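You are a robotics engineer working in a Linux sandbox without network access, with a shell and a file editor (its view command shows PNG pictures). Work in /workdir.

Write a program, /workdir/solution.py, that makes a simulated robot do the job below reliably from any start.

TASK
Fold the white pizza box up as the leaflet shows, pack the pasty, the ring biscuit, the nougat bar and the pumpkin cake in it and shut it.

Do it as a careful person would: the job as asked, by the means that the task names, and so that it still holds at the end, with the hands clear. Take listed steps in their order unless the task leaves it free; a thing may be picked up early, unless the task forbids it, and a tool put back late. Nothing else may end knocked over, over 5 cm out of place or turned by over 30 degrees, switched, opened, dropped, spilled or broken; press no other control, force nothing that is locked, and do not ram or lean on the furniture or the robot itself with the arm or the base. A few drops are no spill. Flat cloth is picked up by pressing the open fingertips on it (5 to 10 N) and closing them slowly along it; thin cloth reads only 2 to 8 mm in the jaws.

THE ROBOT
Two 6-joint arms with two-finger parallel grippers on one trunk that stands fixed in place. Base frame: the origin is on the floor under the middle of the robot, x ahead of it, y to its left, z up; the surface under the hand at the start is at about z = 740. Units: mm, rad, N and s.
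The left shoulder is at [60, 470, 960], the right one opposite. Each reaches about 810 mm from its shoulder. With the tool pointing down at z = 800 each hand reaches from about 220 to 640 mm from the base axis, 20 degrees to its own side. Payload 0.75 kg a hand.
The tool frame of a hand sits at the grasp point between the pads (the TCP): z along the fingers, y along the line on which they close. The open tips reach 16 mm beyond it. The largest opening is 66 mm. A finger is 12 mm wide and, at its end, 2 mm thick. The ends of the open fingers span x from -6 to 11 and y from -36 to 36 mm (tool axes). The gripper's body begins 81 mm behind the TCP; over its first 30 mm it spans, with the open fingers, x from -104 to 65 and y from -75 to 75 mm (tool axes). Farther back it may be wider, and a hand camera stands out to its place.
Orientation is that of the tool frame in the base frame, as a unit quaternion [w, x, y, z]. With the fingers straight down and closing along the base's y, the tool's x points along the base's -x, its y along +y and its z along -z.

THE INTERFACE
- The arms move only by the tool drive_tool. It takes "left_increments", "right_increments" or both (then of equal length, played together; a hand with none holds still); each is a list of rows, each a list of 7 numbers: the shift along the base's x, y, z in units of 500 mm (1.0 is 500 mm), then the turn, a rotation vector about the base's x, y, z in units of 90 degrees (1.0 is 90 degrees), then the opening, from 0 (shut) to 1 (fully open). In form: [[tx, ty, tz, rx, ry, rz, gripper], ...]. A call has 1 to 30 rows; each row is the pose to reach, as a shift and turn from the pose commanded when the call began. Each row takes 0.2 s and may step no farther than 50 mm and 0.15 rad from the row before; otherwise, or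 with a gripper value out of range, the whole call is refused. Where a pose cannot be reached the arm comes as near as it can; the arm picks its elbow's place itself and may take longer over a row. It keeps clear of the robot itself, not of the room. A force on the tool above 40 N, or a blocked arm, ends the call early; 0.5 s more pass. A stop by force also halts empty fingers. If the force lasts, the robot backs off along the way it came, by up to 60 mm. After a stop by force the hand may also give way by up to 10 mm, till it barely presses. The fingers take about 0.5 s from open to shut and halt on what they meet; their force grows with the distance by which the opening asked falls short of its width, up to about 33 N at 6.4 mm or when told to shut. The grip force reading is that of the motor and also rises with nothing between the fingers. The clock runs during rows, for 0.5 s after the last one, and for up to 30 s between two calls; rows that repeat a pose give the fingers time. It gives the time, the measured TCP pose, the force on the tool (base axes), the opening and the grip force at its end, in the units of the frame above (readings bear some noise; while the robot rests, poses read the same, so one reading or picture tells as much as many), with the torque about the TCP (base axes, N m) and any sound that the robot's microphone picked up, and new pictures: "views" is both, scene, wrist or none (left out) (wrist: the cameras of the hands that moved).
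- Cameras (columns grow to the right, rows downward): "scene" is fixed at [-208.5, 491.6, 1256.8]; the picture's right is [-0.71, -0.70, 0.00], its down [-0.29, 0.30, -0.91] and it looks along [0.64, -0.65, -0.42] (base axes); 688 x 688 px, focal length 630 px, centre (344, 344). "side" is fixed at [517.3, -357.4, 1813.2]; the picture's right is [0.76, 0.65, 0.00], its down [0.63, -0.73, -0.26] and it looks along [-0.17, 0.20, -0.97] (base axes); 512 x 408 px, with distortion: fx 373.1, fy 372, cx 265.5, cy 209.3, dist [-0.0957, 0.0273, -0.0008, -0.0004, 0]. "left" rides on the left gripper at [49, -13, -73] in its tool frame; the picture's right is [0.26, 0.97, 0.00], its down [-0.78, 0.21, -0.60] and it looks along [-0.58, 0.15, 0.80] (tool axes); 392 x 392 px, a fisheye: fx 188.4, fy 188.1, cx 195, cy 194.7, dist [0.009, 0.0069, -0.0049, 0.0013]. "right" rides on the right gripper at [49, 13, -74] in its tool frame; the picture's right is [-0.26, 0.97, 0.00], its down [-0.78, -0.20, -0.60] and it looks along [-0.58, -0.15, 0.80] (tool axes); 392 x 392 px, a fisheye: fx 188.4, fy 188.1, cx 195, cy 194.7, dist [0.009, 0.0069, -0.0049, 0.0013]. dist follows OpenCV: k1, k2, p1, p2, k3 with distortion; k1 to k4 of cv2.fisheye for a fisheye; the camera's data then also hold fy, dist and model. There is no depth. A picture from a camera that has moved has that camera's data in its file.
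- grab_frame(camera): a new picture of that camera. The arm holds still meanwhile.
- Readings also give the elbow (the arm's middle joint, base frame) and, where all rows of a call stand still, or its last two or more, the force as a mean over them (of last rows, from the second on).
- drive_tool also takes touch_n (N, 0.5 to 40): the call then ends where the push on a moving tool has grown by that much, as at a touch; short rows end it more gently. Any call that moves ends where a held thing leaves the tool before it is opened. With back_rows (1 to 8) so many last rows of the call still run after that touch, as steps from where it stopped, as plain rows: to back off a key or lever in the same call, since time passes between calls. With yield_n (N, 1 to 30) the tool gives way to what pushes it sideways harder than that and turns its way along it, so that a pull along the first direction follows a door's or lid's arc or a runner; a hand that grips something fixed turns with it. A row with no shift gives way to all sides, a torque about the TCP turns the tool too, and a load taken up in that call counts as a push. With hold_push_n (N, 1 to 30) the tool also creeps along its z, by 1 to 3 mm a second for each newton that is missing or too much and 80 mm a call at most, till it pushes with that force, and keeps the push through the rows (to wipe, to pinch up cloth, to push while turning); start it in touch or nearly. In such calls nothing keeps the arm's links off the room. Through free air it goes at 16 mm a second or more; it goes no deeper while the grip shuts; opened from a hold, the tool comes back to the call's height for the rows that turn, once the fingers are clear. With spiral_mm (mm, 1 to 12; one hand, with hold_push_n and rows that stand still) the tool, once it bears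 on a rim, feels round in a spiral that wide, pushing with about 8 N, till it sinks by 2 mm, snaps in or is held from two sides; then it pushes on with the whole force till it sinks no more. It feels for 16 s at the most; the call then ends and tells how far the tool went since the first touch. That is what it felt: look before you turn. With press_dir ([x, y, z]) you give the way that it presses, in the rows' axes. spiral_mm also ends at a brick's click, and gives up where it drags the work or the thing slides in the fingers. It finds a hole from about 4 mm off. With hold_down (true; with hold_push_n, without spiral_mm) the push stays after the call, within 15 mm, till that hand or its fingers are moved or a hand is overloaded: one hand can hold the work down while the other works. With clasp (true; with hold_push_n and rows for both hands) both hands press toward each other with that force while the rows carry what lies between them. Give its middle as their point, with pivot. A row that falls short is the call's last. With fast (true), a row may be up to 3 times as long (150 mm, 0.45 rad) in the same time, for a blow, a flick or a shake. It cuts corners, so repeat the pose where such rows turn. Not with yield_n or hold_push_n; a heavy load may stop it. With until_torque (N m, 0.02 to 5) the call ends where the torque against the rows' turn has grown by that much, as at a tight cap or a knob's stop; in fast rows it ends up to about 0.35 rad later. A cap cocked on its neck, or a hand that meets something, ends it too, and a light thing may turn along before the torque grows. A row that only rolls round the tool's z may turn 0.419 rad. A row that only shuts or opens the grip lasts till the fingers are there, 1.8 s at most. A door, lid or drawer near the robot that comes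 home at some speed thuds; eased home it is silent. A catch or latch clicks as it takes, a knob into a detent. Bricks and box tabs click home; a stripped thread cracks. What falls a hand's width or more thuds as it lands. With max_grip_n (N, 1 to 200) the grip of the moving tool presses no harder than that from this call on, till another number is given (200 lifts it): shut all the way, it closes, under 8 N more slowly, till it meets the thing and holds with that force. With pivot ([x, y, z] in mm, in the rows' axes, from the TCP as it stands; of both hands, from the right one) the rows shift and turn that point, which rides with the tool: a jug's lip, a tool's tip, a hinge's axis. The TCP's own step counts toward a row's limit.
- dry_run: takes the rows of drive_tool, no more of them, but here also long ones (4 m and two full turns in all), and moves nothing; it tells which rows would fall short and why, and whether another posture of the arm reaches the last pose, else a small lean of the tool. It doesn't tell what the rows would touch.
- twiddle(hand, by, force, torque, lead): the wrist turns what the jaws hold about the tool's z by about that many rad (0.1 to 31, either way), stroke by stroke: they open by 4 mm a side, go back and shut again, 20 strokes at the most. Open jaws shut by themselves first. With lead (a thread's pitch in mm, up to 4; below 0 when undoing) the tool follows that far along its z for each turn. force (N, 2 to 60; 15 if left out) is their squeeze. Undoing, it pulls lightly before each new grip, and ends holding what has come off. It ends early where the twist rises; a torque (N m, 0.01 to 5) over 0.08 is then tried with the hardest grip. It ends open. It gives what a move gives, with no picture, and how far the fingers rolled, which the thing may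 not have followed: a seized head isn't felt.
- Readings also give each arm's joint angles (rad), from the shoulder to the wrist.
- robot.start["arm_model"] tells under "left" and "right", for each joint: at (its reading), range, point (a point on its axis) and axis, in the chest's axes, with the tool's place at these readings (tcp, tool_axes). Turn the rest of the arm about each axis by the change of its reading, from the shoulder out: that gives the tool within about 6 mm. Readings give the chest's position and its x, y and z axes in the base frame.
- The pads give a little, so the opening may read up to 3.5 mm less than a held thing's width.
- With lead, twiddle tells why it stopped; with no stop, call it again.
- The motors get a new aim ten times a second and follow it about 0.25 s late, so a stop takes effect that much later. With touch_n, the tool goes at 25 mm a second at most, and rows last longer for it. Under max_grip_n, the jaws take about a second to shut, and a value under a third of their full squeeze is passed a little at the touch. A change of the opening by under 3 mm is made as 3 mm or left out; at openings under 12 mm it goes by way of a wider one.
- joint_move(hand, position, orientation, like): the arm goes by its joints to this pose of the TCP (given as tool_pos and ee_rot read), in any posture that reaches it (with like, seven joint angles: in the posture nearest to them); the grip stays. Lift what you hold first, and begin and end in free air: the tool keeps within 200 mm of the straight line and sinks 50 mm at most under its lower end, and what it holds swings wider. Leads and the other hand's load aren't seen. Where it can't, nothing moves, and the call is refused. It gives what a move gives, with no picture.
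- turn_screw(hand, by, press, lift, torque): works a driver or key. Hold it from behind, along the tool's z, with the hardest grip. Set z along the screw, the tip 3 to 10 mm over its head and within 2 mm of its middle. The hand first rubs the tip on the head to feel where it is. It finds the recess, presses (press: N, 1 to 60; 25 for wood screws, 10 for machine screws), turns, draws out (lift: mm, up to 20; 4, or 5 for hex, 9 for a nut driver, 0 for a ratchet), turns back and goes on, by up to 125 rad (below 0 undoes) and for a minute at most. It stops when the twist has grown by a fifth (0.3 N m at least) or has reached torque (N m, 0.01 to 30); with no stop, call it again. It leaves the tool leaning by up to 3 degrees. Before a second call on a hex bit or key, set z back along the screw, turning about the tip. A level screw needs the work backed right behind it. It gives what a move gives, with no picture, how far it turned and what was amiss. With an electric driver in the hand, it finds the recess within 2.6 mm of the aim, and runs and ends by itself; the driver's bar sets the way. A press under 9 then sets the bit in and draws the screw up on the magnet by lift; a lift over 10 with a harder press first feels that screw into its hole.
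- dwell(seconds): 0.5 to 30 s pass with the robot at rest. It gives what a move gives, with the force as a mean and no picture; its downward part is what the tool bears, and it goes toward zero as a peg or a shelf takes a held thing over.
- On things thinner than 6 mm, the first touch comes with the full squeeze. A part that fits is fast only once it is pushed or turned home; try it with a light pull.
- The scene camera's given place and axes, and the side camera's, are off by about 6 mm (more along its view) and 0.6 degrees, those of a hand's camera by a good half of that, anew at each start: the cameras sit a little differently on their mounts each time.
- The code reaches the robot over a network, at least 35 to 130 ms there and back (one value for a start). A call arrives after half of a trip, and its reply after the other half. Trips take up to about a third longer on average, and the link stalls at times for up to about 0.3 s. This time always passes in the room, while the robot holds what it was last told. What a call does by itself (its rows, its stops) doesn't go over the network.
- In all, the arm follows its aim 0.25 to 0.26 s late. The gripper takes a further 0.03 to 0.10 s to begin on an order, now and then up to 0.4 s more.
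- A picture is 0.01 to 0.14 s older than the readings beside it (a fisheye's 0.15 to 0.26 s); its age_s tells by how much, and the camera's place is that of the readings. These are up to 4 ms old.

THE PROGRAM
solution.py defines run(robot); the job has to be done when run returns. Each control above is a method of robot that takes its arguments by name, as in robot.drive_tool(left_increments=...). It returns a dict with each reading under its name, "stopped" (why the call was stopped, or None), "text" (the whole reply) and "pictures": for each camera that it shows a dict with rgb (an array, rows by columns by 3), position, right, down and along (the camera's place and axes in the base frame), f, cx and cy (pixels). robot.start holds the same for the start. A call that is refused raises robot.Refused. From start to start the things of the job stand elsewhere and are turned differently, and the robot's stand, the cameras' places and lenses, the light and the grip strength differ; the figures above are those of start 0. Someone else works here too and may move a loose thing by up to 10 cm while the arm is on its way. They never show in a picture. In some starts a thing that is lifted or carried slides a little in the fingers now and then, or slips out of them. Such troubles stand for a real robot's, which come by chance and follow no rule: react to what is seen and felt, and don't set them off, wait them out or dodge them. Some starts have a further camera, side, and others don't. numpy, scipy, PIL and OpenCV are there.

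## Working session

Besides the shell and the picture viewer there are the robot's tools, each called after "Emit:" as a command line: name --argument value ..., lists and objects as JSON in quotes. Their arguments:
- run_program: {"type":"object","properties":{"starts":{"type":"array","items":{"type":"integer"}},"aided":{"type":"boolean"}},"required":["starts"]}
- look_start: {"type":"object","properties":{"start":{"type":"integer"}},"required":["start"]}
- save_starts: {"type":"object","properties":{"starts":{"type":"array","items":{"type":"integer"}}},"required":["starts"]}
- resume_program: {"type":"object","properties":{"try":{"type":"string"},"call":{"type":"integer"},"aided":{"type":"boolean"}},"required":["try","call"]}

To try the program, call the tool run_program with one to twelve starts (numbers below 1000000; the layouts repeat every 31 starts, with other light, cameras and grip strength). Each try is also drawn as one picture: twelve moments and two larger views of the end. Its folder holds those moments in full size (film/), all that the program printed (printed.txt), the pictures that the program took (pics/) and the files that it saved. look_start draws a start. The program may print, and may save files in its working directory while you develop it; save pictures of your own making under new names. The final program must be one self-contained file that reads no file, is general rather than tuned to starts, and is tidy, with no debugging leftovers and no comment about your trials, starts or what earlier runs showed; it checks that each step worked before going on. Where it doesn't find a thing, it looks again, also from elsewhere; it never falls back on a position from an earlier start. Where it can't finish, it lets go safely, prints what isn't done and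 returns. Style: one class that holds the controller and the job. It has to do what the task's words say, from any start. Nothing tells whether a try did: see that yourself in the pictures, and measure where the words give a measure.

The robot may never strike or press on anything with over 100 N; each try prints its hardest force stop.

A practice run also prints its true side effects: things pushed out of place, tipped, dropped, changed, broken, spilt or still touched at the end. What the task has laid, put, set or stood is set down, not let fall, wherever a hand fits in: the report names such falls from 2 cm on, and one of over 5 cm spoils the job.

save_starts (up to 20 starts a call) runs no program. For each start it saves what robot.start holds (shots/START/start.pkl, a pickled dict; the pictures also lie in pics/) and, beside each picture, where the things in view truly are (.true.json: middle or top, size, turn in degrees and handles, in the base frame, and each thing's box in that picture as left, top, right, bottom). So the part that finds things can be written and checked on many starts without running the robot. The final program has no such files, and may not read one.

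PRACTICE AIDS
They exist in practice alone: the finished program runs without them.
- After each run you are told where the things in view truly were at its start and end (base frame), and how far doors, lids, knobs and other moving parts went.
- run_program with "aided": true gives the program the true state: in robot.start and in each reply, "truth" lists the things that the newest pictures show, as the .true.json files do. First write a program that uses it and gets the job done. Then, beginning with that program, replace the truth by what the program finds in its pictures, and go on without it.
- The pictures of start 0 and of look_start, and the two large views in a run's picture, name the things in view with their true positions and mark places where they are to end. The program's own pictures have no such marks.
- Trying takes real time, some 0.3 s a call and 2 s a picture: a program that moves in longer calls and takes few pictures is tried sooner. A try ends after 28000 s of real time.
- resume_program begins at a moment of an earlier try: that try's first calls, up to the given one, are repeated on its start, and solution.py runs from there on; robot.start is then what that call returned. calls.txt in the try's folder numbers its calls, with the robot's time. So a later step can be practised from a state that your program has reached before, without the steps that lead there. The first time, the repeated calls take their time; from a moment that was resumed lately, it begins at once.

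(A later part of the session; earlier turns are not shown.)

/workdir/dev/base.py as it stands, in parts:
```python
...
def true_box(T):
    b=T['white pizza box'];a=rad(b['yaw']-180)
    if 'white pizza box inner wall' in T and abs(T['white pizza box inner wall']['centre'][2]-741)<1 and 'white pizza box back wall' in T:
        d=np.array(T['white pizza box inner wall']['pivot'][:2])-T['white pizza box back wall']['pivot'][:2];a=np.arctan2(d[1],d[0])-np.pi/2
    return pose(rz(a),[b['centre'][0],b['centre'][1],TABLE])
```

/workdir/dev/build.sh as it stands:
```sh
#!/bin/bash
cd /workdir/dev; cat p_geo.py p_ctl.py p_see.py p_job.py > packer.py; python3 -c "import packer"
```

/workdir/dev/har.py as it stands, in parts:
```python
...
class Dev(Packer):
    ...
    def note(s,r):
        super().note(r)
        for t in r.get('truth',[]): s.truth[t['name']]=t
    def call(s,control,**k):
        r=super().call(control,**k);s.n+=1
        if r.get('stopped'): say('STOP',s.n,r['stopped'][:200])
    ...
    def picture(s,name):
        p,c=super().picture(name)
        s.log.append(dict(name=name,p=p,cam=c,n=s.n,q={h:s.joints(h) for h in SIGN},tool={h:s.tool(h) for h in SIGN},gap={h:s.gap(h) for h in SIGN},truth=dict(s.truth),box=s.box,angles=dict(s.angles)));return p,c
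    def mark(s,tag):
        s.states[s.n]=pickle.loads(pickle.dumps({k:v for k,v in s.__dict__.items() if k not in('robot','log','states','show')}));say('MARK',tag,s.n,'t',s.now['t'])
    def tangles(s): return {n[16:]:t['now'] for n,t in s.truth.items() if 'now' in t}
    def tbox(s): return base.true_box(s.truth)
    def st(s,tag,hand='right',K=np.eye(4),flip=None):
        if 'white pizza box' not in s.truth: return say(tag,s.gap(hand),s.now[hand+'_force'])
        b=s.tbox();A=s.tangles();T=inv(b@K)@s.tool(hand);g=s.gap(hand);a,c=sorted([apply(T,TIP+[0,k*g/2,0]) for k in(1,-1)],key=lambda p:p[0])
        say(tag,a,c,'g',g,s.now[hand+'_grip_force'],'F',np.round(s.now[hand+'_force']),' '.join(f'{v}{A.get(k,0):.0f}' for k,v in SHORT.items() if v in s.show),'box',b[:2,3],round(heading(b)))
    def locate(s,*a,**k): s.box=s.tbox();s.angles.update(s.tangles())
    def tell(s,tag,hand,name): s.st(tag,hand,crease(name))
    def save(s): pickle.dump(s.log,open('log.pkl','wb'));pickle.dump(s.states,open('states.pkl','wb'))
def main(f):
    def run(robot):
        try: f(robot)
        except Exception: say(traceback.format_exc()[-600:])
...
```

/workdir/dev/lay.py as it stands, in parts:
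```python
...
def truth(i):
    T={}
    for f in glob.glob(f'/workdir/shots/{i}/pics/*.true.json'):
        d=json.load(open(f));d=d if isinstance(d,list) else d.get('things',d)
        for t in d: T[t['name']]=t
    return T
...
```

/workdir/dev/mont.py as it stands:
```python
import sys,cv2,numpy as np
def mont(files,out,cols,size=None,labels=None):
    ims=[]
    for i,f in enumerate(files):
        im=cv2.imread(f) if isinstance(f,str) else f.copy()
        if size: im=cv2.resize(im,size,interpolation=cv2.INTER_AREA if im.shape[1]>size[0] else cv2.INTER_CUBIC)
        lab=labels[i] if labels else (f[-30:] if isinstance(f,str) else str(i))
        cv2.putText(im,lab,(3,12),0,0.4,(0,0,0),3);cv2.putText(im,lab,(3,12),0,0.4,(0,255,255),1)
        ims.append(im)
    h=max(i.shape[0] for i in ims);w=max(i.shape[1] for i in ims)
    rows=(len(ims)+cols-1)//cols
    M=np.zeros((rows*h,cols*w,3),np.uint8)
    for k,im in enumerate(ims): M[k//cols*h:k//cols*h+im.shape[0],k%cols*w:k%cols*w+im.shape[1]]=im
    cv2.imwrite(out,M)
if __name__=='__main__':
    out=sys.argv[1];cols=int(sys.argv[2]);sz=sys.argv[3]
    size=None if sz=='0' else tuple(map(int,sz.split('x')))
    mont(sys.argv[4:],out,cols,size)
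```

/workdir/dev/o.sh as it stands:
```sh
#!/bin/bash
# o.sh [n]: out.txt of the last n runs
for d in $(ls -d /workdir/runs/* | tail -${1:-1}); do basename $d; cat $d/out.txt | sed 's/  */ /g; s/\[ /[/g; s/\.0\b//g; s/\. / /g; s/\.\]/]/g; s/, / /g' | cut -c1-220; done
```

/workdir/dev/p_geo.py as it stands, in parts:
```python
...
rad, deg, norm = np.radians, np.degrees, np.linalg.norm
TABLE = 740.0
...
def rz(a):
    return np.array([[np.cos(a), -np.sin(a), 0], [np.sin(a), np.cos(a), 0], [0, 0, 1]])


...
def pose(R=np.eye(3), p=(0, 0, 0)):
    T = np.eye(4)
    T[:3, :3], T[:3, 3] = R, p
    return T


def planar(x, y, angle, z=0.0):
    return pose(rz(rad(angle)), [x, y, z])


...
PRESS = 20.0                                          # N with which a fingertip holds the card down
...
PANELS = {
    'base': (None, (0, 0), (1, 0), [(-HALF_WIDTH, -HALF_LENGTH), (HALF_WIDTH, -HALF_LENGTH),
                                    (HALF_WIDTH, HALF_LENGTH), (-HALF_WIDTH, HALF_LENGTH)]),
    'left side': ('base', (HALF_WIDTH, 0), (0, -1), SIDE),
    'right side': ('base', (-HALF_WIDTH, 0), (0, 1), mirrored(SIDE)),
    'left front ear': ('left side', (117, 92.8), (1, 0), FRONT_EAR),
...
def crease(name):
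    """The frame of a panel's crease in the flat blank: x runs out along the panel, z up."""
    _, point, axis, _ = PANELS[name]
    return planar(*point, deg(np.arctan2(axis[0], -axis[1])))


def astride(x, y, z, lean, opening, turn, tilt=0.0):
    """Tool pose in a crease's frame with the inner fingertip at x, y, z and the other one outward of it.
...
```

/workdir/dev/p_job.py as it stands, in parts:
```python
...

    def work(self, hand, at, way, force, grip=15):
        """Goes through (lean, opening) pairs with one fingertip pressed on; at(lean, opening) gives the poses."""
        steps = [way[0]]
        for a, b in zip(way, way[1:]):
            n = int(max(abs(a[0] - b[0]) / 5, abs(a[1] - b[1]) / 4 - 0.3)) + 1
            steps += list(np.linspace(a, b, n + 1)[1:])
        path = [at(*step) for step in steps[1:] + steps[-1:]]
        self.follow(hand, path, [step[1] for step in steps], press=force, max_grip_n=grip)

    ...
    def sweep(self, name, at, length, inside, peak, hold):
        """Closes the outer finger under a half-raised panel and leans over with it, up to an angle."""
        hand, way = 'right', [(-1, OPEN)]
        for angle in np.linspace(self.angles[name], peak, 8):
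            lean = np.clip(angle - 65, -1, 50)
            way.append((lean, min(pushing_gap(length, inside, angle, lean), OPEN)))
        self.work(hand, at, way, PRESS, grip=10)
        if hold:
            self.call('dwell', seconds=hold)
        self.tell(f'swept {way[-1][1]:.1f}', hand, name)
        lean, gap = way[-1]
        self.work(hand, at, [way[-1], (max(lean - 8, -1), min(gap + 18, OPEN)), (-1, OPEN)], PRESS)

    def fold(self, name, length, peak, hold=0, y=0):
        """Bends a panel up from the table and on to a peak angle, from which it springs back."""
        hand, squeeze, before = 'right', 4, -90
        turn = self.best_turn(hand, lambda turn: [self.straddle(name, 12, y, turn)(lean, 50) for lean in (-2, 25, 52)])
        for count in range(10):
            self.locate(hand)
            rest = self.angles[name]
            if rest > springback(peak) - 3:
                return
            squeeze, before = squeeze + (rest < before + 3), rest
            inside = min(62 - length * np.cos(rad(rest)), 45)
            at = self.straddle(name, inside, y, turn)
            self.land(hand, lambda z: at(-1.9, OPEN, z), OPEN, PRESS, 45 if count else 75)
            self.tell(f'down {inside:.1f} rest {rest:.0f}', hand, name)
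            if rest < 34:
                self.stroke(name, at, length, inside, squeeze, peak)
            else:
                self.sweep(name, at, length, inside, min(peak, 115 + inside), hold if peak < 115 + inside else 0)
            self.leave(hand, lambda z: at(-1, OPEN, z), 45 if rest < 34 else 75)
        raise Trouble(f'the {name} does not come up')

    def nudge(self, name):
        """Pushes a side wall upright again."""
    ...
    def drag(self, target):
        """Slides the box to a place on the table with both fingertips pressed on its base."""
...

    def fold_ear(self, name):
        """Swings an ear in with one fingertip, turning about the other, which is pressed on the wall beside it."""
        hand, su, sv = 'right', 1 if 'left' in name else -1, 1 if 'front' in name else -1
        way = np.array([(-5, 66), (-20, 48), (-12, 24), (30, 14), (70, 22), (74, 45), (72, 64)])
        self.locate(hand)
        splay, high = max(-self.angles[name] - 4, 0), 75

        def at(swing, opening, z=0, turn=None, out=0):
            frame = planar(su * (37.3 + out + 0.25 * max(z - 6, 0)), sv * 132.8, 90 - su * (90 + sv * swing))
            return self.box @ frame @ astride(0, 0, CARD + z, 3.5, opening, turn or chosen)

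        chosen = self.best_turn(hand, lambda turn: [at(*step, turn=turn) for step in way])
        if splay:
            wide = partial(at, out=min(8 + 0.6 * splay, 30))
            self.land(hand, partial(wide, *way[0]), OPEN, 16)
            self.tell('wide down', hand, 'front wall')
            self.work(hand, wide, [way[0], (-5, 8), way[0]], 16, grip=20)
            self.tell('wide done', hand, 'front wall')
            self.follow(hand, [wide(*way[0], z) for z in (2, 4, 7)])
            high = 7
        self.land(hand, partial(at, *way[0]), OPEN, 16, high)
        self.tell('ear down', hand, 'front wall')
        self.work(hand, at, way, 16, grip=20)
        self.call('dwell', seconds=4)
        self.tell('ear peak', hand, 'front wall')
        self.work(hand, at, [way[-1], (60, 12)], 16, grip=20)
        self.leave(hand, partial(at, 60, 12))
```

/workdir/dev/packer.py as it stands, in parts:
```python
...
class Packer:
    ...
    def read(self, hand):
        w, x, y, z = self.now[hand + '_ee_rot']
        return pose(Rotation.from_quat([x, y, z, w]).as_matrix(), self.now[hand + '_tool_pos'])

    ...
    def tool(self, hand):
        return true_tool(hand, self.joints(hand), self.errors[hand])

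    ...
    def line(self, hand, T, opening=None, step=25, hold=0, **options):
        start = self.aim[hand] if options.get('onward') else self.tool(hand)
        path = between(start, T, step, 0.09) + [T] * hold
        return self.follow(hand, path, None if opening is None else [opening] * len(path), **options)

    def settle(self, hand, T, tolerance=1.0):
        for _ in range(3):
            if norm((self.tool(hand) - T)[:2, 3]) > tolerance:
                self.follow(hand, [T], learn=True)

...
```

View /workdir/runs/064_start1/film.png

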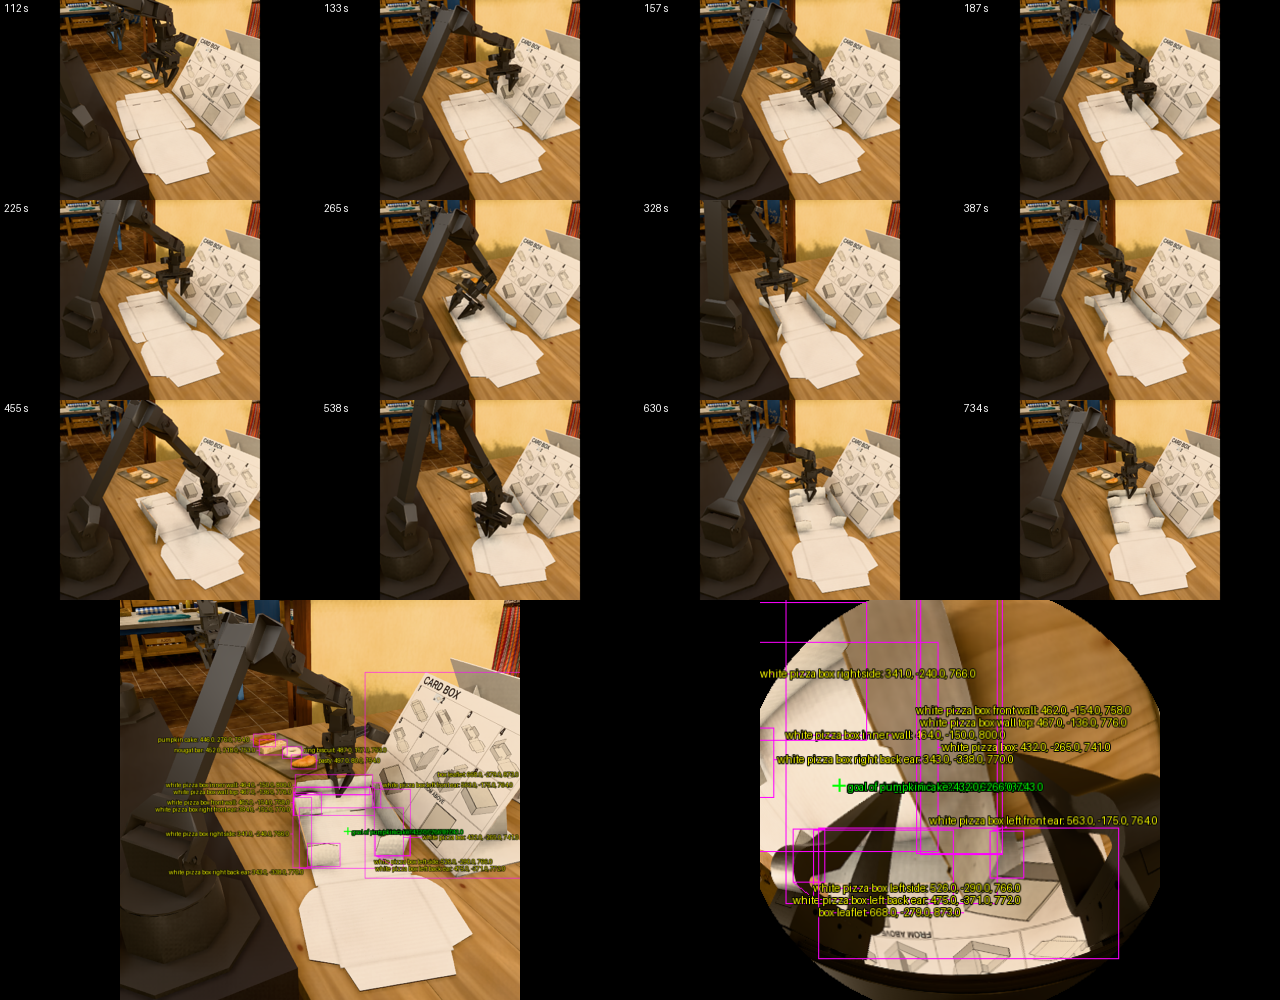

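```bash
cd /workdir; python3 - <<'E'
s=open('dev/har.py').read()
s=s.replace("""        for t in r.get('truth',[]): s.truth[t['name']]=t
""","""        for t in r.get('truth',[]): s.truth[t['name']]=t
        if 'truth' in r: s.fresh={t['name']:t for t in r['truth']}
""")
s=s.replace("    def tbox(s): return base.true_box(s.truth)\n","""    def tbox(s):
        F=getattr(s,'fresh',s.truth);W='white pizza box'
        if W not in F: return base.true_box(s.truth)
        b=F[W];a=rad((b['yaw'])%360-180);P=[[0,0]];Q=[b['centre'][:2]]
        for n,(par,pt,ax,_) in PANELS.items():
            t=F.get(W+' '+n)
            if t and (par=='base' or (abs(t['pivot'][2]-741)<.5 and n in('lid','lid flap','wall top','inner wall'))): P.append(pt);Q.append(t['pivot'][:2])
        P=np.array(P,float);Q=np.array(Q,float);p=P-P.mean(0);q=(Q-Q.mean(0))@rz(a)[:2,:2]
        a+=(p[:,0]*q[:,1]-p[:,1]*q[:,0]).sum()/((p*p).sum()+57**2)
        return pose(rz(a),[*(Q.mean(0)-rz(a)[:2,:2]@P.mean(0)),TABLE])
""")
s=s.replace("' '.join(f'{v}{A.get(k,0):.0f}' for k,v","' '.join(f'{v}{A.get(k,0):.0f}'+'?'*('white pizza box '+k not in s.fresh) for k,v")
open('dev/har.py','w').write(s)
s=open('dev/p_job.py').read()
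i=s.index('    def fold_ear')
s=s[:i]+s[i:].replace('OPEN, 16','OPEN, PRESS').replace(', 16, grip',', PRESS, grip')
open('dev/p_job.py','w').write(s)
E
dev/build.sh; cat > solution.py <<'E'
import sys; sys.path.insert(0,'/workdir/dev')
from har import *
@main
def run(robot):
    c=Dev(robot,('064_start1',152));h='right';c.show=('Lf','Rf','Lb','Rb','Ls','Rs')
    for n in('left front ear','right front ear','left back ear','right back ear'): c.fold_ear(n);c.tell('ear',h,'front wall');c.picture('right')
    c.mark('ears');c.show=('Lf','Rf','Ls','Rs','F','A','B')
    c.locate();c.drag(planar(400,-215,0,TABLE));c.mark('moved')
    c.fold('wall top',55.1,155,5);c.mark('F1');c.picture('right')
    c.nudge('left side');c.nudge('right side');c.tell('end',h,'front wall');c.mark('nudged')
    c.fold('front wall',51.7,86,3);c.mark('F2');c.tell('end',h,'front wall');c.picture('right')
E
```

```text
(no output)
```

Emit:
resume_program --try "064_start1" --call 152 --aided true

```text
start 1: the program ran to its end; ended at 479 s after 54 calls; force stops 0; side effects: none; picture: runs/065_start1/film.png
truly, at the start (base frame, mm): white pizza box middle [369.0, -197.0, 741.0], turned 172.0 degrees; pasty middle [497.0, 80.0, 754.0], turned -160.0 degrees; white pizza box inside top [369.0, -199.0, 742.0], turned 172.0 degrees; ring biscuit middle [487.0, 157.0, 753.0], turned -164.0 degrees; nougat bar middle [452.0, 218.0, 753.0], turned -167.0 degrees; pumpkin cake middle [446.0, 276.0, 754.0], turned -162.0 degrees; white pizza box front wall middle [385.0, -77.0, 741.0], turned to -0.0 degrees (shut 90.0, open 0.0); white pizza box wall top middle [389.0, -49.0, 741.0], turned to -0.0 degrees (shut 90.0, open 0.0); white pizza box right front ear middle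 [270.0, -61.0, 741.0], turned to -0.0 degrees (shut 90.0, open 0.0); white pizza box inner wall middle [393.0, -22.0, 741.0], turned to 0.0 degrees (shut 90.0, open 0.0); baking sheet middle [470.0, 175.0, 744.0], turned -164.0 degrees; white pizza box right side middle [253.0, -181.0, 741.0], turned to 0.0 degrees (shut 90.0, open 0.0); white pizza box left front ear middle [501.0, -92.0, 741.0], turned to -0.0 degrees (shut 90.0, open 0.0); white pizza box left side middle [484.0, -213.0, 741.0], turned to 0.0 degrees (shut 90.0, open 0.0); white pizza box back wall middle [352.0, -317.0, 741.0], turned to -0.0 degrees (shut 90.0, open 0.0); white pizza box right back ear middle [237.0, -301.0, 741.0], turned to 0.0 degrees (shut 90.0, open 0.0)
truly, at the end (base frame, mm): white pizza box middle [345.0, -222.0, 741.0], turned 164.0 degrees; pasty middle [497.0, 80.0, 754.0], turned -160.0 degrees; white pizza box inside top [345.0, -224.0, 743.0], turned 164.0 degrees; ring biscuit middle [487.0, 157.0, 753.0], turned -164.0 degrees; nougat bar middle [452.0, 218.0, 753.0], turned -167.0 degrees; pumpkin cake middle [446.0, 276.0, 754.0], turned -162.0 degrees; white pizza box right back ear middle [208.0, -304.0, 764.0], turned to -32.4 degrees (shut 90.0, open 0.0); white pizza box back wall middle [313.0, -339.0, 741.0], turned to -0.0 degrees (shut 90.0, open 0.0); white pizza box right side middle [254.0, -197.0, 766.0], turned to 80.8 degrees (shut 90.0, open 0.0); white pizza box right lid wing middle [177.0, -425.0, 741.0], turned to 0.0 degrees (shut 90.0, open 0.0); white pizza box lid middle [281.0, -451.0, 741.0], turned to 0.0 degrees (shut 90.0, open 0.0); white pizza box left back ear middle [387.0, -332.0, 771.0], turned to 87.1 degrees (shut 90.0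, open 0.0); white pizza box right front ear middle [306.0, -116.0, 771.0], turned to 91.5 degrees (shut 90.0, open 0.0); white pizza box left side middle [438.0, -249.0, 766.0], turned to 78.3 degrees (shut 90.0, open 0.0); white pizza box left lid wing middle [383.0, -484.0, 741.0], turned to 0.1 degrees (shut 90.0, open 0.0); white pizza box lid flap middle [251.0, -559.0, 741.0], turned to 0.0 degrees (shut 90.0, open 0.0)
truly, parts that move: white pizza box front wall turns from 90 (shut) to 0 (open) degrees: -0 at the start, -2.8 to -0 on the way, 0 at the end; white pizza box wall top turns from 90 (shut) to 0 (open) degrees: -0 at the start, -0 to 2.2 on the way, 0.7 at the end; white pizza box right front ear turns from 90 (shut) to 0 (open) degrees: -0 at the start, -32.9 to 157.7 on the way, 91.5 at the end; white pizza box inner wall turns from 90 (shut) to 0 (open) degrees: 0 at the start, 0 to 0.6 on the way, 0.3 at the end; white pizza box right side turns from 90 (shut) to 0 (open) degrees: 0 at the start, 0 to 92.5 on the way, 80.8 at the end; white pizza box left front ear turns from 90 (shut) to 0 (open) degrees: -0 at the start, -23.7 to 143.3 on the way, 83 at the end; white pizza box left side turns from 90 (shut) to 0 (open) degrees: 0 at the start, 0 to 93.5 on the way, 78.3 at the end; white pizza box back wall turns from 90 (shut) to 0 (open) degrees: -0 at the start, -0.2 to 0.6 on the way, -0 at the end
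```

```bash
cd /workdir; dev/o.sh | grep -v -e '^close' -e '^roll 12'
```

```text
065_start1
wide down [37.2 -56.6 3 ] [42.7 -121.2 7 ] g 65 0.1 F [8 6 13] Ls90 Rs92 Lf-24 Rf-33 Lb-24 Rb-33? box [400.2 -213.9] -5
wide done [37.1 -57.1 2.5] [42.7 -122.7 5.7] g 65.9 0.1 F [-6 -5 23] Ls90 Rs92 Lf9 Rf-33 Lb-24 Rb-33? box [397.9 -215 ] -4
ear down [37.5 -39.5 2.7] [43.1 -104.1 7.1] g 65 0.2 F [10 8 14] Ls90 Rs92 Lf9 Rf-33 Lb-24 Rb-33? box [399 -215.1] -4
ear peak [5.3 -88.1 6.6] [57.5 -57.8 2.8] g 60.5 0.1 F [8 8 15] Ls80 Rs92 Lf143 Rf-33 Lb-24 Rb-33? box [350.6 -219 ] -16
ear [55.7 -81.7 78.1] [65.1 -73.4 77.3] g 12.5 0.1 F [1 0 -2] Ls79 Rs92 Lf83 Rf-33 Lb-23 Rb-33? box [350.9 -220 ] -16
wide down [37.1 62.6 2.6] [42.8 128.2 6.4] g 65.9 0 F [3 6 12] Ls79 Rs92 Lf83 Rf-33 Lb-23? Rb-33 box [350.9 -220 ] -16
wide done [37.3 62.5 2.7] [43 127.8 6.3] g 65.6 0 F [2 6 15] Ls79 Rs92 Lf83 Rf4 Lb-23? Rb-33 box [350.4 -220.5] -15
ear down [38.4 36.3 2.7] [43.7 101.9 6.5] g 65.9 0 F [4 8 14] Ls79 Rs92 Lf83 Rf4 Lb-23? Rb-33 box [350.7 -220.5] -15
ear peak [-24.7 58.5 6.6] [36 38.7 2.6] g 64 0 F [-0 3 16] Ls80 Rs82 Lf83 Rf158 Lb-22 Rb-33 box [350.2 -220.1] -15
ear [29.3 60.1 77 ] [39.3 54.3 76.3] g 11.5 0 F [1 3 -1] Ls80 Rs81 Lf83 Rf92 Lb-22? Rb-32 box [349 -221] -16
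wide down [-234.5 -119.4 6.8] [-228.6 -55.2 2.9] g 64.6 0.1 F [5 2 12] Ls80 Rs81 Lf83 Rf92? Lb-21 Rb-32 box [348.9 -221.3] -16
wide done [-234.6 -120.6 5.9] [-228.5 -55.1 2.5] g 65.9 0.1 F [-2 0 25] Ls90 Rs81 Lf83 Rf92? Lb12 Rb-32 box [346.8 -221 ] -16
ear down [-233.2 -104.9 6.9] [-227.4 -39.7 2.7] g 65.6 0.1 F [5 1 8] Ls90 Rs81 Lf83 Rf92? Lb12 Rb-32 box [347.1 -221 ] -16
ear peak [-227.8 -38.5 2.4] [-167.2 -57.9 6.1] g 63.7 0.1 F [-2 -1 26] Ls82 Rs81 Lf83 Rf92 Lb150 Rb-32 box [345 -222.6] -16
ear [-226.5 -58.4 78.4] [-216 -64.5 79.2] g 12.2 0 F [0 -1 -1] Ls78 Rs81 Lf83 Rf92? Lb87 Rb-32 box [345.5 -222.2] -16
STOP 205 stopped in row 14 (right hand): the arm was blocked (arm near the robot's body); the commanded pose is now the measured one
'front wall');c.picture('right')
 ~~~~~~~~~~^^^
 File "/workdir/dev/packer.py" line 873 in fold_ear
 self.land(hand partial(wide *way[0]) OPEN PRESS)
 ~~~~~~~~~^^^^^^^^^^^^^^^^^^^^^^^^^^^^^^^^^^^^^^^^^^^
 File "/workdir/dev/packer.py" line 738 in land
 self.travel(hand at(high) opening)
 ~~~~~~~~~~~^^^^^^^^^^^^^^^^^^^^^^^^^
 File "/workdir/dev/packer.py" line 608 in travel
 raise Trouble(f'the {hand} hand was held up on its way')
packer.Trouble: the right hand was held up on its way
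```

```bash
cd /workdir; cat > solution.py <<'E'
import sys; sys.path.insert(0,'/workdir/dev')
from har import *
@main
def run(robot):
    c=Dev(robot,('064_start1',152));h='right';c.show=('Lf','Ls','F')
    w=c.work
    def work(hand,at,way,force,grip=15):
        if len(way)<6: return w(hand,at,way,force,grip)
        c.mark('down')
        for a,b in zip(way,way[1:]):
            m=(a+b)/2
            for p,q in((a,m),(m,b)): w(hand,at,[p,q],force,grip);c.tell(str(q),hand,'front wall')
            c.picture('right')
    c.work=work
    c.mark=lambda t:None
    c.fold_ear('left front ear')
E
```

```text
(no output)
```

Emit:
resume_program --try "064_start1" --call 152 --aided true

```text
start 1: the program ran to its end; ended at 397 s after 30 calls; force stops 0; side effects: none; picture: runs/066_start1/film.png
truly, at the start (base frame, mm): white pizza box middle [369.0, -197.0, 741.0], turned 172.0 degrees; pasty middle [497.0, 80.0, 754.0], turned -160.0 degrees; white pizza box inside top [369.0, -199.0, 742.0], turned 172.0 degrees; ring biscuit middle [487.0, 157.0, 753.0], turned -164.0 degrees; nougat bar middle [452.0, 218.0, 753.0], turned -167.0 degrees; pumpkin cake middle [446.0, 276.0, 754.0], turned -162.0 degrees; white pizza box front wall middle [385.0, -77.0, 741.0], turned to -0.0 degrees (shut 90.0, open 0.0); white pizza box wall top middle [389.0, -49.0, 741.0], turned to -0.0 degrees (shut 90.0, open 0.0); white pizza box right front ear middle [270.0, -61.0, 741.0], turned to -0.0 degrees (shut 90.0, open 0.0); white pizza box inner wall middle [393.0, -22.0, 741.0], turned to 0.0 degrees (shut 90.0, open 0.0); baking sheet middle [470.0, 175.0, 744.0], turned -164.0 degrees; white pizza box right side middle [253.0, -181.0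, 741.0], turned to 0.0 degrees (shut 90.0, open 0.0); white pizza box left front ear middle [501.0, -92.0, 741.0], turned to -0.0 degrees (shut 90.0, open 0.0); white pizza box left side middle [484.0, -213.0, 741.0], turned to 0.0 degrees (shut 90.0, open 0.0); white pizza box back wall middle [352.0, -317.0, 741.0], turned to -0.0 degrees (shut 90.0, open 0.0); white pizza box right back ear middle [237.0, -301.0, 741.0], turned to 0.0 degrees (shut 90.0, open 0.0)
truly, at the end (base frame, mm): white pizza box middle [399.0, -217.0, 741.0], turned 175.0 degrees; pasty middle [497.0, 80.0, 754.0], turned -160.0 degrees; white pizza box inside top [399.0, -219.0, 743.0], turned 175.0 degrees; ring biscuit middle [487.0, 157.0, 753.0], turned -164.0 degrees; nougat bar middle [452.0, 218.0, 753.0], turned -167.0 degrees; pumpkin cake middle [446.0, 276.0, 754.0], turned -162.0 degrees; white pizza box left front ear middle [473.0, -130.0, 771.0], turned to 89.1 degrees (shut 90.0, open 0.0); white pizza box front wall middle [409.0, -96.0, 741.0], turned to 0.0 degrees (shut 90.0, open 0.0); white pizza box wall top middle [411.0, -68.0, 741.0], turned to 1.0 degrees (shut 90.0, open 0.0); white pizza box inner wall middle [413.0, -41.0, 742.0], turned to 0.0 degrees (shut 90.0, open 0.0); white pizza box left side middle [495.0, -225.0, 766.0], turned to 79.5 degrees (shut 90.0, open 0.0); white pizza box right front ear middle [302.0, -92.0, 767.0], turned to -32.9 degrees (shut 90.0, open 0.0); white pizza box right side middle [309.0, -210.0, 767.0], turned to 92.1 degrees (shut 90.0, open 0.0); box leaflet middle [636.0, -269.0, 873.0], turned -95.0 degrees; white pizza box left back ear middle [496.0, -343.0, 764.0], turned to -23.2 degrees (shut 90.0, open 0.0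); white pizza box back wall middle [389.0, -338.0, 741.0], turned to -0.1 degrees (shut 90.0, open 0.0)
truly, parts that move: white pizza box front wall turns from 90 (shut) to 0 (open) degrees: -0 at the start, -0.1 to -0 on the way, 0 at the end; white pizza box wall top turns from 90 (shut) to 0 (open) degrees: -0 at the start, -0 to 1 on the way, 1 at the end; white pizza box right front ear turns from 90 (shut) to 0 (open) degrees: -0 at the start, -32.9 to -0 on the way, -32.9 at the end; white pizza box inner wall turns from 90 (shut) to 0 (open) degrees: 0 at the start, 0 to 0 on the way, 0 at the end; white pizza box right side turns from 90 (shut) to 0 (open) degrees: 0 at the start, 0 to 92.1 on the way, 92.1 at the end; white pizza box left front ear turns from 90 (shut) to 0 (open) degrees: -0 at the start, -23.7 to 152.7 on the way, 89.1 at the end; white pizza box left side turns from 90 (shut) to 0 (open) degrees: 0 at the start, 0 to 92 on the way, 79.5 at the end; white pizza box back wall turns from 90 (shut) to 0 (open) degrees: -0 at the start, -0.1 to -0 on the way, -0.1 at the end
```

```bash
cd /workdir; dev/o.sh; ls runs/066_start1/pics; python3 dev/mont.py dev/m1.png 3 0 runs/066_start1/pics/*right.png
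```

```text
066_start1
wide down [37.3 -56.4 3 ] [42.8 -121.1 6.8] g 65 0.1 F [10 8 13] Ls90 Lf-24 F-0 box [400.2 -213.9] -5
wide done [37.3 -56.6 2.4] [42.8 -122.2 5.5] g 65.9 0 F [-5 -4 23] Ls90 Lf9 F-0 box [398 -215] -4
ear down [38.9 -38.5 2.8] [44.4 -103.1 6.6] g 65 0.1 F [10 8 15] Ls90 Lf9 F-0 box [398.2 -215.1] -5
[-12.5 57 ] [38.8 -38.5 2.8] [50.7 -93.7 6.3] g 56.6 0 F [7 6 18] Ls90 Lf9 F-0 box [398 -215.6] -5
[-20 48] [39.1 -38.7 2.8] [54.4 -82.7 5.6] g 46.7 0 F [7 7 16] Ls90 Lf11 F-0 box [398.1 -215.8] -4
[-16 36] [38.8 -38.6 2.7] [49 -72.2 5 ] g 35.2 0.2 F [8 6 16] Ls90 Lf24 F-0 box [398.1 -215.8] -4
[-12 24] [38.7 -38 2.8] [44.1 -61.3 4.2] g 24 0.1 F [6 6 17] Ls91 Lf39 F-0 box [398 -215.4] -5
[9 19] [35.2 -55.1 3.8] [37.8 -37.2 2.7] g 18.2 0.5 F [1 0 18] Ls92 Lf58 F-0 box [397.3 -216 ] -5
[30 14] [31.9 -49.3 3.5] [38.5 -36.9 2.6] g 14.1 0.9 F [-7 -7 24] Ls92 Lf71 F-0 box [397.3 -215.9] -5
[50 18] [26.4 -47.1 3.6] [39.2 -35.9 2.6] g 17 0.1 F [-6 -4 24] Ls92 Lf84 F-0 box [397.3 -215.9] -5
[70 22] [19.9 -43.3 4.1] [40.2 -35.4 2.8] g 21.8 0.1 F [0 1 25] Ls91 Lf89 F-0 box [397.3 -215.9] -5
[72 33.5] [9 -46.1 4.6] [40.2 -35.4 2.7] g 33 0 F [2 5 17] Ls91 Lf101 F-0 box [397.3 -215.9] -5
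[74 45] [-2.6 -48.8 5.4] [40.4 -35.4 2.7] g 45.1 0.1 F [2 5 18] Ls90 Lf128 F-0 box [397.2 -215.6] -5
[73 54.5] [-11.9 -51.7 6 ] [40.2 -35.4 2.7] g 54.7 0 F [3 4 18] Ls88 Lf144 F-0 box [397.2 -215.6] -5
[72 64] [-19.9 -55.4 6.3] [40.1 -35.2 2.7] g 63.4 0.1 F [4 4 17] Ls83 Lf153 F-0 box [397.4 -215.6] -5
ear peak [-20.2 -55.5 6.3] [40 -35.2 2.7] g 63.7 0.3 F [2 4 16] Ls83 Lf153 F-0 box [397.4 -215.6] -5
206_right.json
206_right.png
209_right.json
209_right.png
212_right.json
212_right.png
215_right.json
215_right.png
219_right.json
219_right.png
222_right.json
222_right.png
```

View /workdir/dev/m1.png

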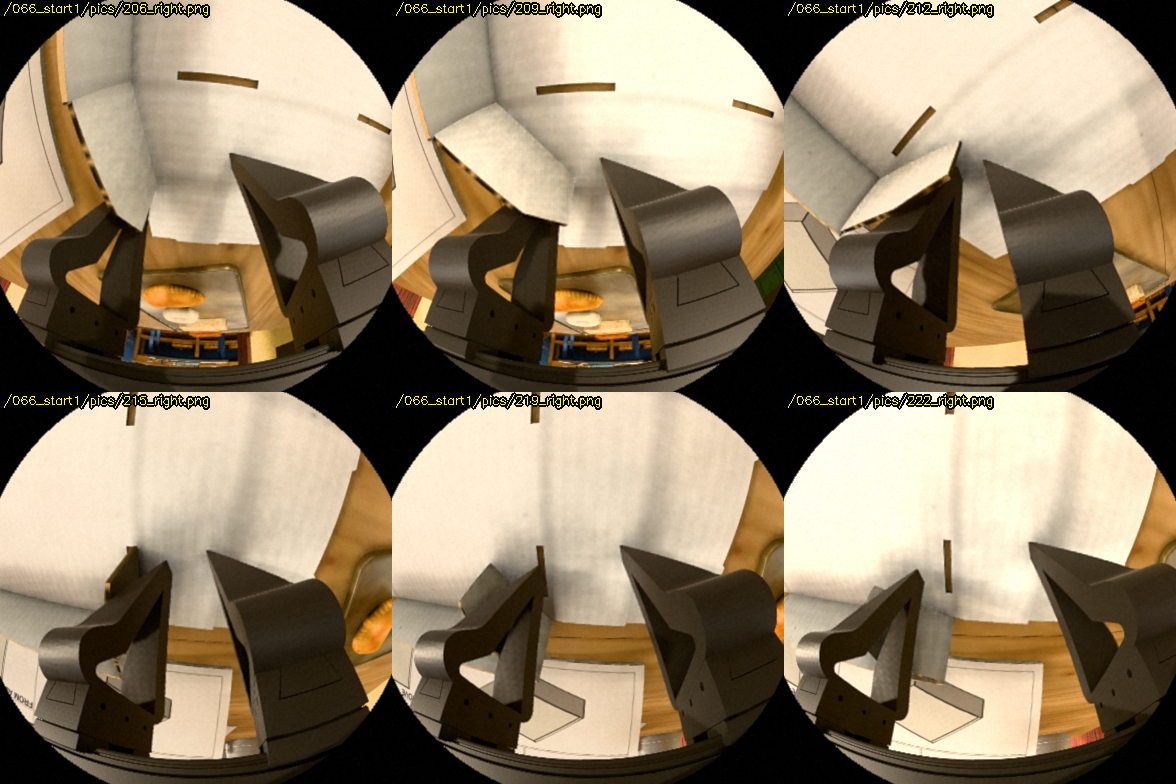

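```bash
cd /workdir; python3 - <<'E'
s=open('dev/p_job.py').read()
s=s.replace("def work(self, hand, at, way, force, grip=15):","def work(self, hand, at, way, force, grip=15, pace=1.0):")
s=s.replace("n = int(max(abs(a[0] - b[0]) / 5, abs(a[1] - b[1]) / 4 - 0.3)) + 1","n = int(max(abs(a[0] - b[0]) / 5, abs(a[1] - b[1]) / 4 - 0.3) / pace) + 1")
s=s.replace("        self.work(hand, at, way, PRESS, grip=20)\n","        for leg in zip(way, way[1:]):\n            self.work(hand, at, leg, PRESS, grip=20, pace=0.8)\n")
open('dev/p_job.py','w').write(s)
E
dev/build.sh; cat > solution.py <<'E'
import sys; sys.path.insert(0,'/workdir/dev')
from har import *
@main
def run(robot):
    c=Dev(robot,('064_start1',152));h='right';c.show=('Lf','Rf','Lb','Rb','Ls','Rs')
    for n in('right back ear','left back ear','right front ear','left front ear'): c.fold_ear(n);c.tell('ear',h,'front wall');c.picture('right')
    c.mark('ears');c.show=('Lf','Rf','Ls','Rs','F','A','B')
    c.fold('wall top',55.1,155,5);c.mark('F1');c.picture('right')
    c.fold('front wall',51.7,86,3);c.mark('F2');c.tell('end',h,'front wall');c.picture('right')
    c.locate();c.drag(planar(400,-215,0,TABLE));c.mark('moved')
    c.nudge('left side');c.nudge('right side');c.tell('end',h,'front wall');c.mark('nudged')
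E
```

```text
(no output)
```

Emit:
resume_program --try "064_start1" --call 152 --aided true

```text
start 1: the program ran to its end; ended at 487 s after 61 calls; force stops 4, the hardest at 53 N; side effects: none; picture: runs/067_start1/film.png
truly, at the start (base frame, mm): white pizza box middle [369.0, -197.0, 741.0], turned 172.0 degrees; pasty middle [497.0, 80.0, 754.0], turned -160.0 degrees; white pizza box inside top [369.0, -199.0, 742.0], turned 172.0 degrees; ring biscuit middle [487.0, 157.0, 753.0], turned -164.0 degrees; nougat bar middle [452.0, 218.0, 753.0], turned -167.0 degrees; pumpkin cake middle [446.0, 276.0, 754.0], turned -162.0 degrees; white pizza box front wall middle [385.0, -77.0, 741.0], turned to -0.0 degrees (shut 90.0, open 0.0); white pizza box wall top middle [389.0, -49.0, 741.0], turned to -0.0 degrees (shut 90.0, open 0.0); white pizza box right front ear middle [270.0, -61.0, 741.0], turned to -0.0 degrees (shut 90.0, open 0.0); white pizza box inner wall middle [393.0, -22.0, 741.0], turned to 0.0 degrees (shut 90.0, open 0.0); baking sheet middle [470.0, 175.0, 744.0], turned -164.0 degrees; white pizza box right side middle [253.0, -181.0, 741.0], turned to 0.0 degrees (shut 90.0, open 0.0); white pizza box left front ear middle [501.0, -92.0, 741.0], turned to -0.0 degrees (shut 90.0, open 0.0); white pizza box left side middle [484.0, -213.0, 741.0], turned to 0.0 degrees (shut 90.0, open 0.0); white pizza box back wall middle [352.0, -317.0, 741.0], turned to -0.0 degrees (shut 90.0, open 0.0); white pizza box right back ear middle [237.0, -301.0, 741.0], turned to 0.0 degrees (shut 90.0, open 0.0)
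truly, at the end (base frame, mm): white pizza box middle [402.0, -169.0, 742.0], turned -179.0 degrees; pasty middle [489.0, 96.0, 754.0], turned -164.0 degrees; white pizza box inside top [402.0, -170.0, 743.0], turned -179.0 degrees; ring biscuit middle [484.0, 174.0, 753.0], turned -168.0 degrees; nougat bar middle [452.0, 236.0, 753.0], turned -170.0 degrees; pumpkin cake middle [449.0, 295.0, 754.0], turned -166.0 degrees; white pizza box right front ear middle [333.0, -77.0, 771.0], turned to 90.7 degrees (shut 90.0, open 0.0); white pizza box front wall middle [400.0, -47.0, 741.0], turned to 0.2 degrees (shut 90.0, open 0.0); white pizza box wall top middle [399.0, -19.0, 741.0], turned to 0.5 degrees (shut 90.0, open 0.0); white pizza box inner wall middle [399.0, 8.0, 742.0], turned to -0.0 degrees (shut 90.0, open 0.0); white pizza box right side middle [306.0, -170.0, 766.0], turned to 79.3 degrees (shut 90.0, open 0.0); white pizza box left front ear middle [494.0, -45.0, 766.0], turned to -5.4 degrees (shut 90.0, open 0.0); white pizza box left side middle [493.0, -167.0, 767.0], turned to 90.1 degrees (shut 90.0, open 0.0); white pizza box right back ear middle [313.0, -290.0, 767.0], turned to 9.2 degrees (shut 90.0, open 0.0); white pizza box back wall middle [404.0, -289.0, 742.0], turned to -0.8 degrees (shut 90.0, open 0.0); baking sheet middle [467.0, 195.0, 744.0], turned -168.0 degrees
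truly, parts that move: white pizza box front wall turns from 90 (shut) to 0 (open) degrees: -0 at the start, -0 to 0.7 on the way, 0.2 at the end; white pizza box wall top turns from 90 (shut) to 0 (open) degrees: -0 at the start, -0 to 0.5 on the way, 0.5 at the end; white pizza box right front ear turns from 90 (shut) to 0 (open) degrees: -0 at the start, -32.9 to 156.4 on the way, 90.7 at the end; white pizza box inner wall turns from 90 (shut) to 0 (open) degrees: 0 at the start, 0 to 0 on the way, -0 at the end; white pizza box right side turns from 90 (shut) to 0 (open) degrees: 0 at the start, 0 to 106.8 on the way, 79.3 at the end; white pizza box left front ear turns from 90 (shut) to 0 (open) degrees: -0 at the start, -23.7 to -0 on the way, -5.4 at the end; white pizza box left side turns from 90 (shut) to 0 (open) degrees: 0 at the start, 0 to 107.9 on the way, 90.1 at the end; white pizza box back wall turns from 90 (shut) to 0 (open) degrees: -0 at the start, -16 to -0 on the way, -0.8 at the end
```

```bash
cd /workdir; dev/o.sh | grep -v -e '^close' -e '^roll 12' -e '^wide d' -e 'down'
```

```text
067_start1
STOP 164 stopped in row 5 (right hand): the force on the tool passed its limit at 53 N (the readings are from after the stop); the commanded pose is now the measured one
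STOP 165 stopped in row 7 (right hand): the force on the tool passed its limit at 44 N (the readings are from after the stop); the commanded pose is now the measured one
STOP 166 stopped in row 6 (right hand): the force on the tool passed its limit at 48 N (the readings are from after the stop); the commanded pose is now the measured one
STOP 167 stopped in row 7 (right hand): the force on the tool passed its limit at 49 N (the readings are from after the stop); the commanded pose is now the measured one
ear peak [-260.5 69.2 3 ] [-215.5 91.1 5.6] g 50.2 0.4 F [-1 -0 1] Ls89 Rs104 Lf-24? Rf-33 Lb-24 Rb24 box [450.9 -201.4] -12
ear [-268.6 93.9 75.7] [-258.6 101.4 76.4] g 12.5 0 F [-2 -0 -4] Ls89 Rs93 Lf-24? Rf-33 Lb-24 Rb9 box [451.8 -195.8] -11
ear peak [-271 -55.9 2.9] [-218.9 -88.9 6.1] g 61.8 0.2 F [-3 -10 24] Ls100 Rs92 Lf-5? Rf-33? Lb42 Rb9 box [404.9 -168.9] 1
ear [-268.2 -72.3 80 ] [-259.1 -80.4 80.9] g 12.2 0.1 F [-1 0 -2] Ls90 Rs92 Lf-5? Rf-33? Lb21 Rb9 box [404.9 -165.4] 1
ear peak [-22.8 56.6 6.8] [37.9 36.9 2.8] g 64 0.1 F [0 2 18] Ls90 Rs83 Lf-5 Rf156 Lb21 Rb9 box [402.2 -167 ] 1
ear [30.4 57.8 74.8] [40.5 51.8 74 ] g 11.8 0 F [2 3 -1] Ls90 Rs79 Lf-5 Rf91 Lb21? Rb9 box [402 -168.6] 1
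0]) OPEN PRESS)
 ~~~~~~~~~^^^^^^^^^^^^^^^^^^^^^^^^^^^^^^^^^^^^^^^^^^^
 File "/workdir/dev/packer.py" line 738 in land
 self.travel(hand at(high) opening)
 ~~~~~~~~~~~^^^^^^^^^^^^^^^^^^^^^^^^^
 File "/workdir/dev/packer.py" line 597 in travel
 q0 q1 = self.joints(hand) if q0 is None else q0 self.solve(hand last)
 ~~~~~~~~~~^^^^^^^^^^^^
 File "/workdir/dev/packer.py" line 500 in solve
 raise Trouble(f'the {hand} hand can not reach {T[:3 3].round()}')
packer.Trouble: the right hand can not reach [494 -29 840]
```

```bash
cd /workdir; cat > solution.py <<'E'
import sys; sys.path.insert(0,'/workdir/dev')
from har import *
@main
def run(robot):
    c=Dev(robot,('062_start1',231));h='right';l='left';c.show=('F','A','B','Lf','Rf','Ls','Rs');name='front wall';KF=crease(name)
    c.locate();K=c.box@KF;turn=1 if (K@astride(0,0,0,0,0,1))[0,0]<0 else -1
    L=lambda x,z,g:K@astride(x,50,z,-30,g,-turn,15)
    c.line(l,L(-48,80,66),66,learn=True);c.settle(l,L(-48,77,66));c.tell('over',l,name)
    beyond=np.zeros(3)
    for x,z,g in((-48,64,66),(-48,54,66),(-48,46,66),(-47,39,64),(-44,33,60),(-41,28,55),(-37,24,50),(-33,21,45),(-29,19,40),(-25,17,35)):
        T=L(x,z,g);c.line(l,pose(p=beyond)@T,g,step=5,hold=1,press=6,onward=True)
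        beyond=np.clip(beyond+0.6*(T-c.tool(l))[:3,3],-22,22);c.tell(f'{x} {z}',l,name)
        if z in(33,24):c.mark('p')
    c.tell('R',h,name);c.picture('right');c.picture('left');c.picture('scene');c.mark('pushed')
E
```

```text
(no output)
```

Emit:
resume_program --try "062_start1" --call 231 --aided true

```text
start 1: the program ran to its end; ended at 524 s after 15 calls; force stops 0; side effects: bake box is still touched; bake box front is still touched; bake box inner is still touched; picture: runs/068_start1/film.png
truly, at the start (base frame, mm): white pizza box middle [369.0, -197.0, 741.0], turned 172.0 degrees; pasty middle [497.0, 80.0, 754.0], turned -160.0 degrees; white pizza box inside top [369.0, -199.0, 742.0], turned 172.0 degrees; ring biscuit middle [487.0, 157.0, 753.0], turned -164.0 degrees; nougat bar middle [452.0, 218.0, 753.0], turned -167.0 degrees; pumpkin cake middle [446.0, 276.0, 754.0], turned -162.0 degrees; white pizza box front wall middle [385.0, -77.0, 741.0], turned to -0.0 degrees (shut 90.0, open 0.0); white pizza box wall top middle [389.0, -49.0, 741.0], turned to -0.0 degrees (shut 90.0, open 0.0); white pizza box right front ear middle [270.0, -61.0, 741.0], turned to -0.0 degrees (shut 90.0, open 0.0); white pizza box inner wall middle [393.0, -22.0, 741.0], turned to 0.0 degrees (shut 90.0, open 0.0); baking sheet middle [470.0, 175.0, 744.0], turned -164.0 degrees; white pizza box right side middle [253.0, -181.0, 741.0], turned to 0.0 degrees (shut 90.0, open 0.0); white pizza box left front ear middle [501.0, -92.0, 741.0], turned to -0.0 degrees (shut 90.0, open 0.0); white pizza box left side middle [484.0, -213.0, 741.0], turned to 0.0 degrees (shut 90.0, open 0.0); white pizza box back wall middle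 [352.0, -317.0, 741.0], turned to -0.0 degrees (shut 90.0, open 0.0); white pizza box right back ear middle [237.0, -301.0, 741.0], turned to 0.0 degrees (shut 90.0, open 0.0)
truly, at the end (base frame, mm): white pizza box middle [375.0, -239.0, 741.0], turned 177.0 degrees; pasty middle [497.0, 80.0, 754.0], turned -160.0 degrees; white pizza box inside top [375.0, -241.0, 742.0], turned 177.0 degrees; ring biscuit middle [487.0, 157.0, 753.0], turned -164.0 degrees; nougat bar middle [452.0, 218.0, 753.0], turned -167.0 degrees; pumpkin cake middle [446.0, 276.0, 754.0], turned -162.0 degrees; white pizza box left front ear middle [442.0, -150.0, 766.0], turned to 89.9 degrees (shut 90.0, open 0.0); white pizza box inner wall middle [379.0, -165.0, 771.0], turned to 41.6 degrees (shut 90.0, open 0.0); white pizza box front wall middle [381.0, -144.0, 767.0], turned to 90.4 degrees (shut 90.0, open 0.0); white pizza box wall top middle [380.0, -147.0, 791.0], turned to 100.2 degrees (shut 90.0, open 0.0); white pizza box left side middle [466.0, -245.0, 767.0], turned to 90.3 degrees (shut 90.0, open 0.0); white pizza box right side middle [284.0, -234.0, 767.0], turned to 90.3 degrees (shut 90.0, open 0.0); white pizza box left back ear middle [433.0, -341.0, 766.0], turned to 79.5 degrees (shut 90.0, open 0.0); white pizza box right back ear middle [305.0, -335.0, 766.0], turned to 74.7 degrees (shut 90.0, open 0.0); white pizza box back wall middle [368.0, -360.0, 741.0], turned to 0.0 degrees (shut 90.0, open 0.0); box leaflet middle [626.0, -268.0, 873.0], turned -93.0 degrees
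truly, parts that move: white pizza box front wall turns from 90 (shut) to 0 (open) degrees: -0 at the start, -0 to 90.9 on the way, 90.4 at the end; white pizza box wall top turns from 90 (shut) to 0 (open) degrees: -0 at the start, -0 to 100.2 on the way, 100.2 at the end; white pizza box right front ear turns from 90 (shut) to 0 (open) degrees: -0 at the start, -0 to 106.4 on the way, 89.9 at the end; white pizza box inner wall turns from 90 (shut) to 0 (open) degrees: 0 at the start, 0 to 41.6 on the way, 41.6 at the end; white pizza box right side turns from 90 (shut) to 0 (open) degrees: 0 at the start, 0 to 91.6 on the way, 90.3 at the end; white pizza box left front ear turns from 90 (shut) to 0 (open) degrees: -0 at the start, -0 to 103.7 on the way, 89.9 at the end; white pizza box left side turns from 90 (shut) to 0 (open) degrees: 0 at the start, 0 to 91.3 on the way, 90.3 at the end; white pizza box back wall turns from 90 (shut) to 0 (open) degrees: -0 at the start, -0 to -0 on the way, 0 at the end
```

```bash
cd /workdir; dev/o.sh
```

```text
068_start1
over [-47.5 50.4 74.6] [9.7 42.1 43.1] g 65.9 0.1 F [-2 4 -1] Ls84 Rs83 Lf102 Rf105 F90 A70 B0 box [376 -240.4] -3
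-48 64 [-46.6 52.5 53.9] [10.7 44.1 22.5] g 65.9 0 F [0 -2 3] Ls88 Rs88 Lf104 Rf106 F90 A86 B4 box [376 -240.4] -3
-48 54 [-47 52.2 48.9] [10.4 43.5 17.7] g 65.9 0.1 F [-5 8 3] Ls90 Rs91 Lf104 Rf106 F91 A91 B4 box [376 -240.4] -3
-48 46 [-47.8 51.2 47.2] [9.6 42.7 15.9] g 65.9 0.1 F [-6 9 6] Ls91 Rs91 Lf104 Rf106 F91 A90 B7 box [376 -240.4] -3
-47 39 [-49.1 50.1 45.2] [8 41.5 13.5] g 65.9 0.1 F [-4 6 7] Ls91 Rs92 Lf104 Rf106 F91 A90 B9 box [376 -240.4] -3
-44 33 [-49.1 49.3 43 ] [3.1 41.4 12.8] g 60.8 2 F [-0 -2 12] Ls91 Rs92 Lf103 Rf106 F91 A88 B14 box [376 -240.4] -3
MARK p 238 t 517.7
-41 28 [-45.7 49.1 38.8] [1.6 41.7 10.5] g 55.7 5 F [3 -11 9] Ls91 Rs92 Lf102 Rf103 F91 A80 B29 box [376 -240.4] -3
-37 24 [-36 49.9 26.7] [7.3 43.2 1.4] g 50.6 0.1 F [2 -7 7] Ls90 Rs90 Lf91 Rf91 F90 A99 B32 box [376 -240.4] -3
MARK p 240 t 521.3
-33 21 [-33 49.7 24.2] [5.8 43.5 1.4] g 45.4 0.4 F [1 -6 13] Ls90 Rs90 Lf91 Rf91 F90 A100 B37 box [376 -240.2] -3
-29 19 [-30.4 49.6 21.6] [4.3 44.1 1.3] g 40.6 0.7 F [4 -12 6] Ls90 Rs90 Lf90 Rf90 F90 A100 B41 box [376 -240.2] -3
-25 17 [-29.8 49.6 21.3] [1.2 45.1 2.6] g 36.5 7.6 F [5 -16 4] Ls90 Rs90 Lf90 Rf90 F90 A100 B42 box [375 -239.4] -3
R [-28.7 -45.2 3 ] [10 -46.4 41.7] g 54.7 0.1 F [3 3 24] Ls90 Rs90 Lf90 Rf90 F90 A100 B42 box [375 -239.4] -3
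MARK pushed 246 t 524.2
```

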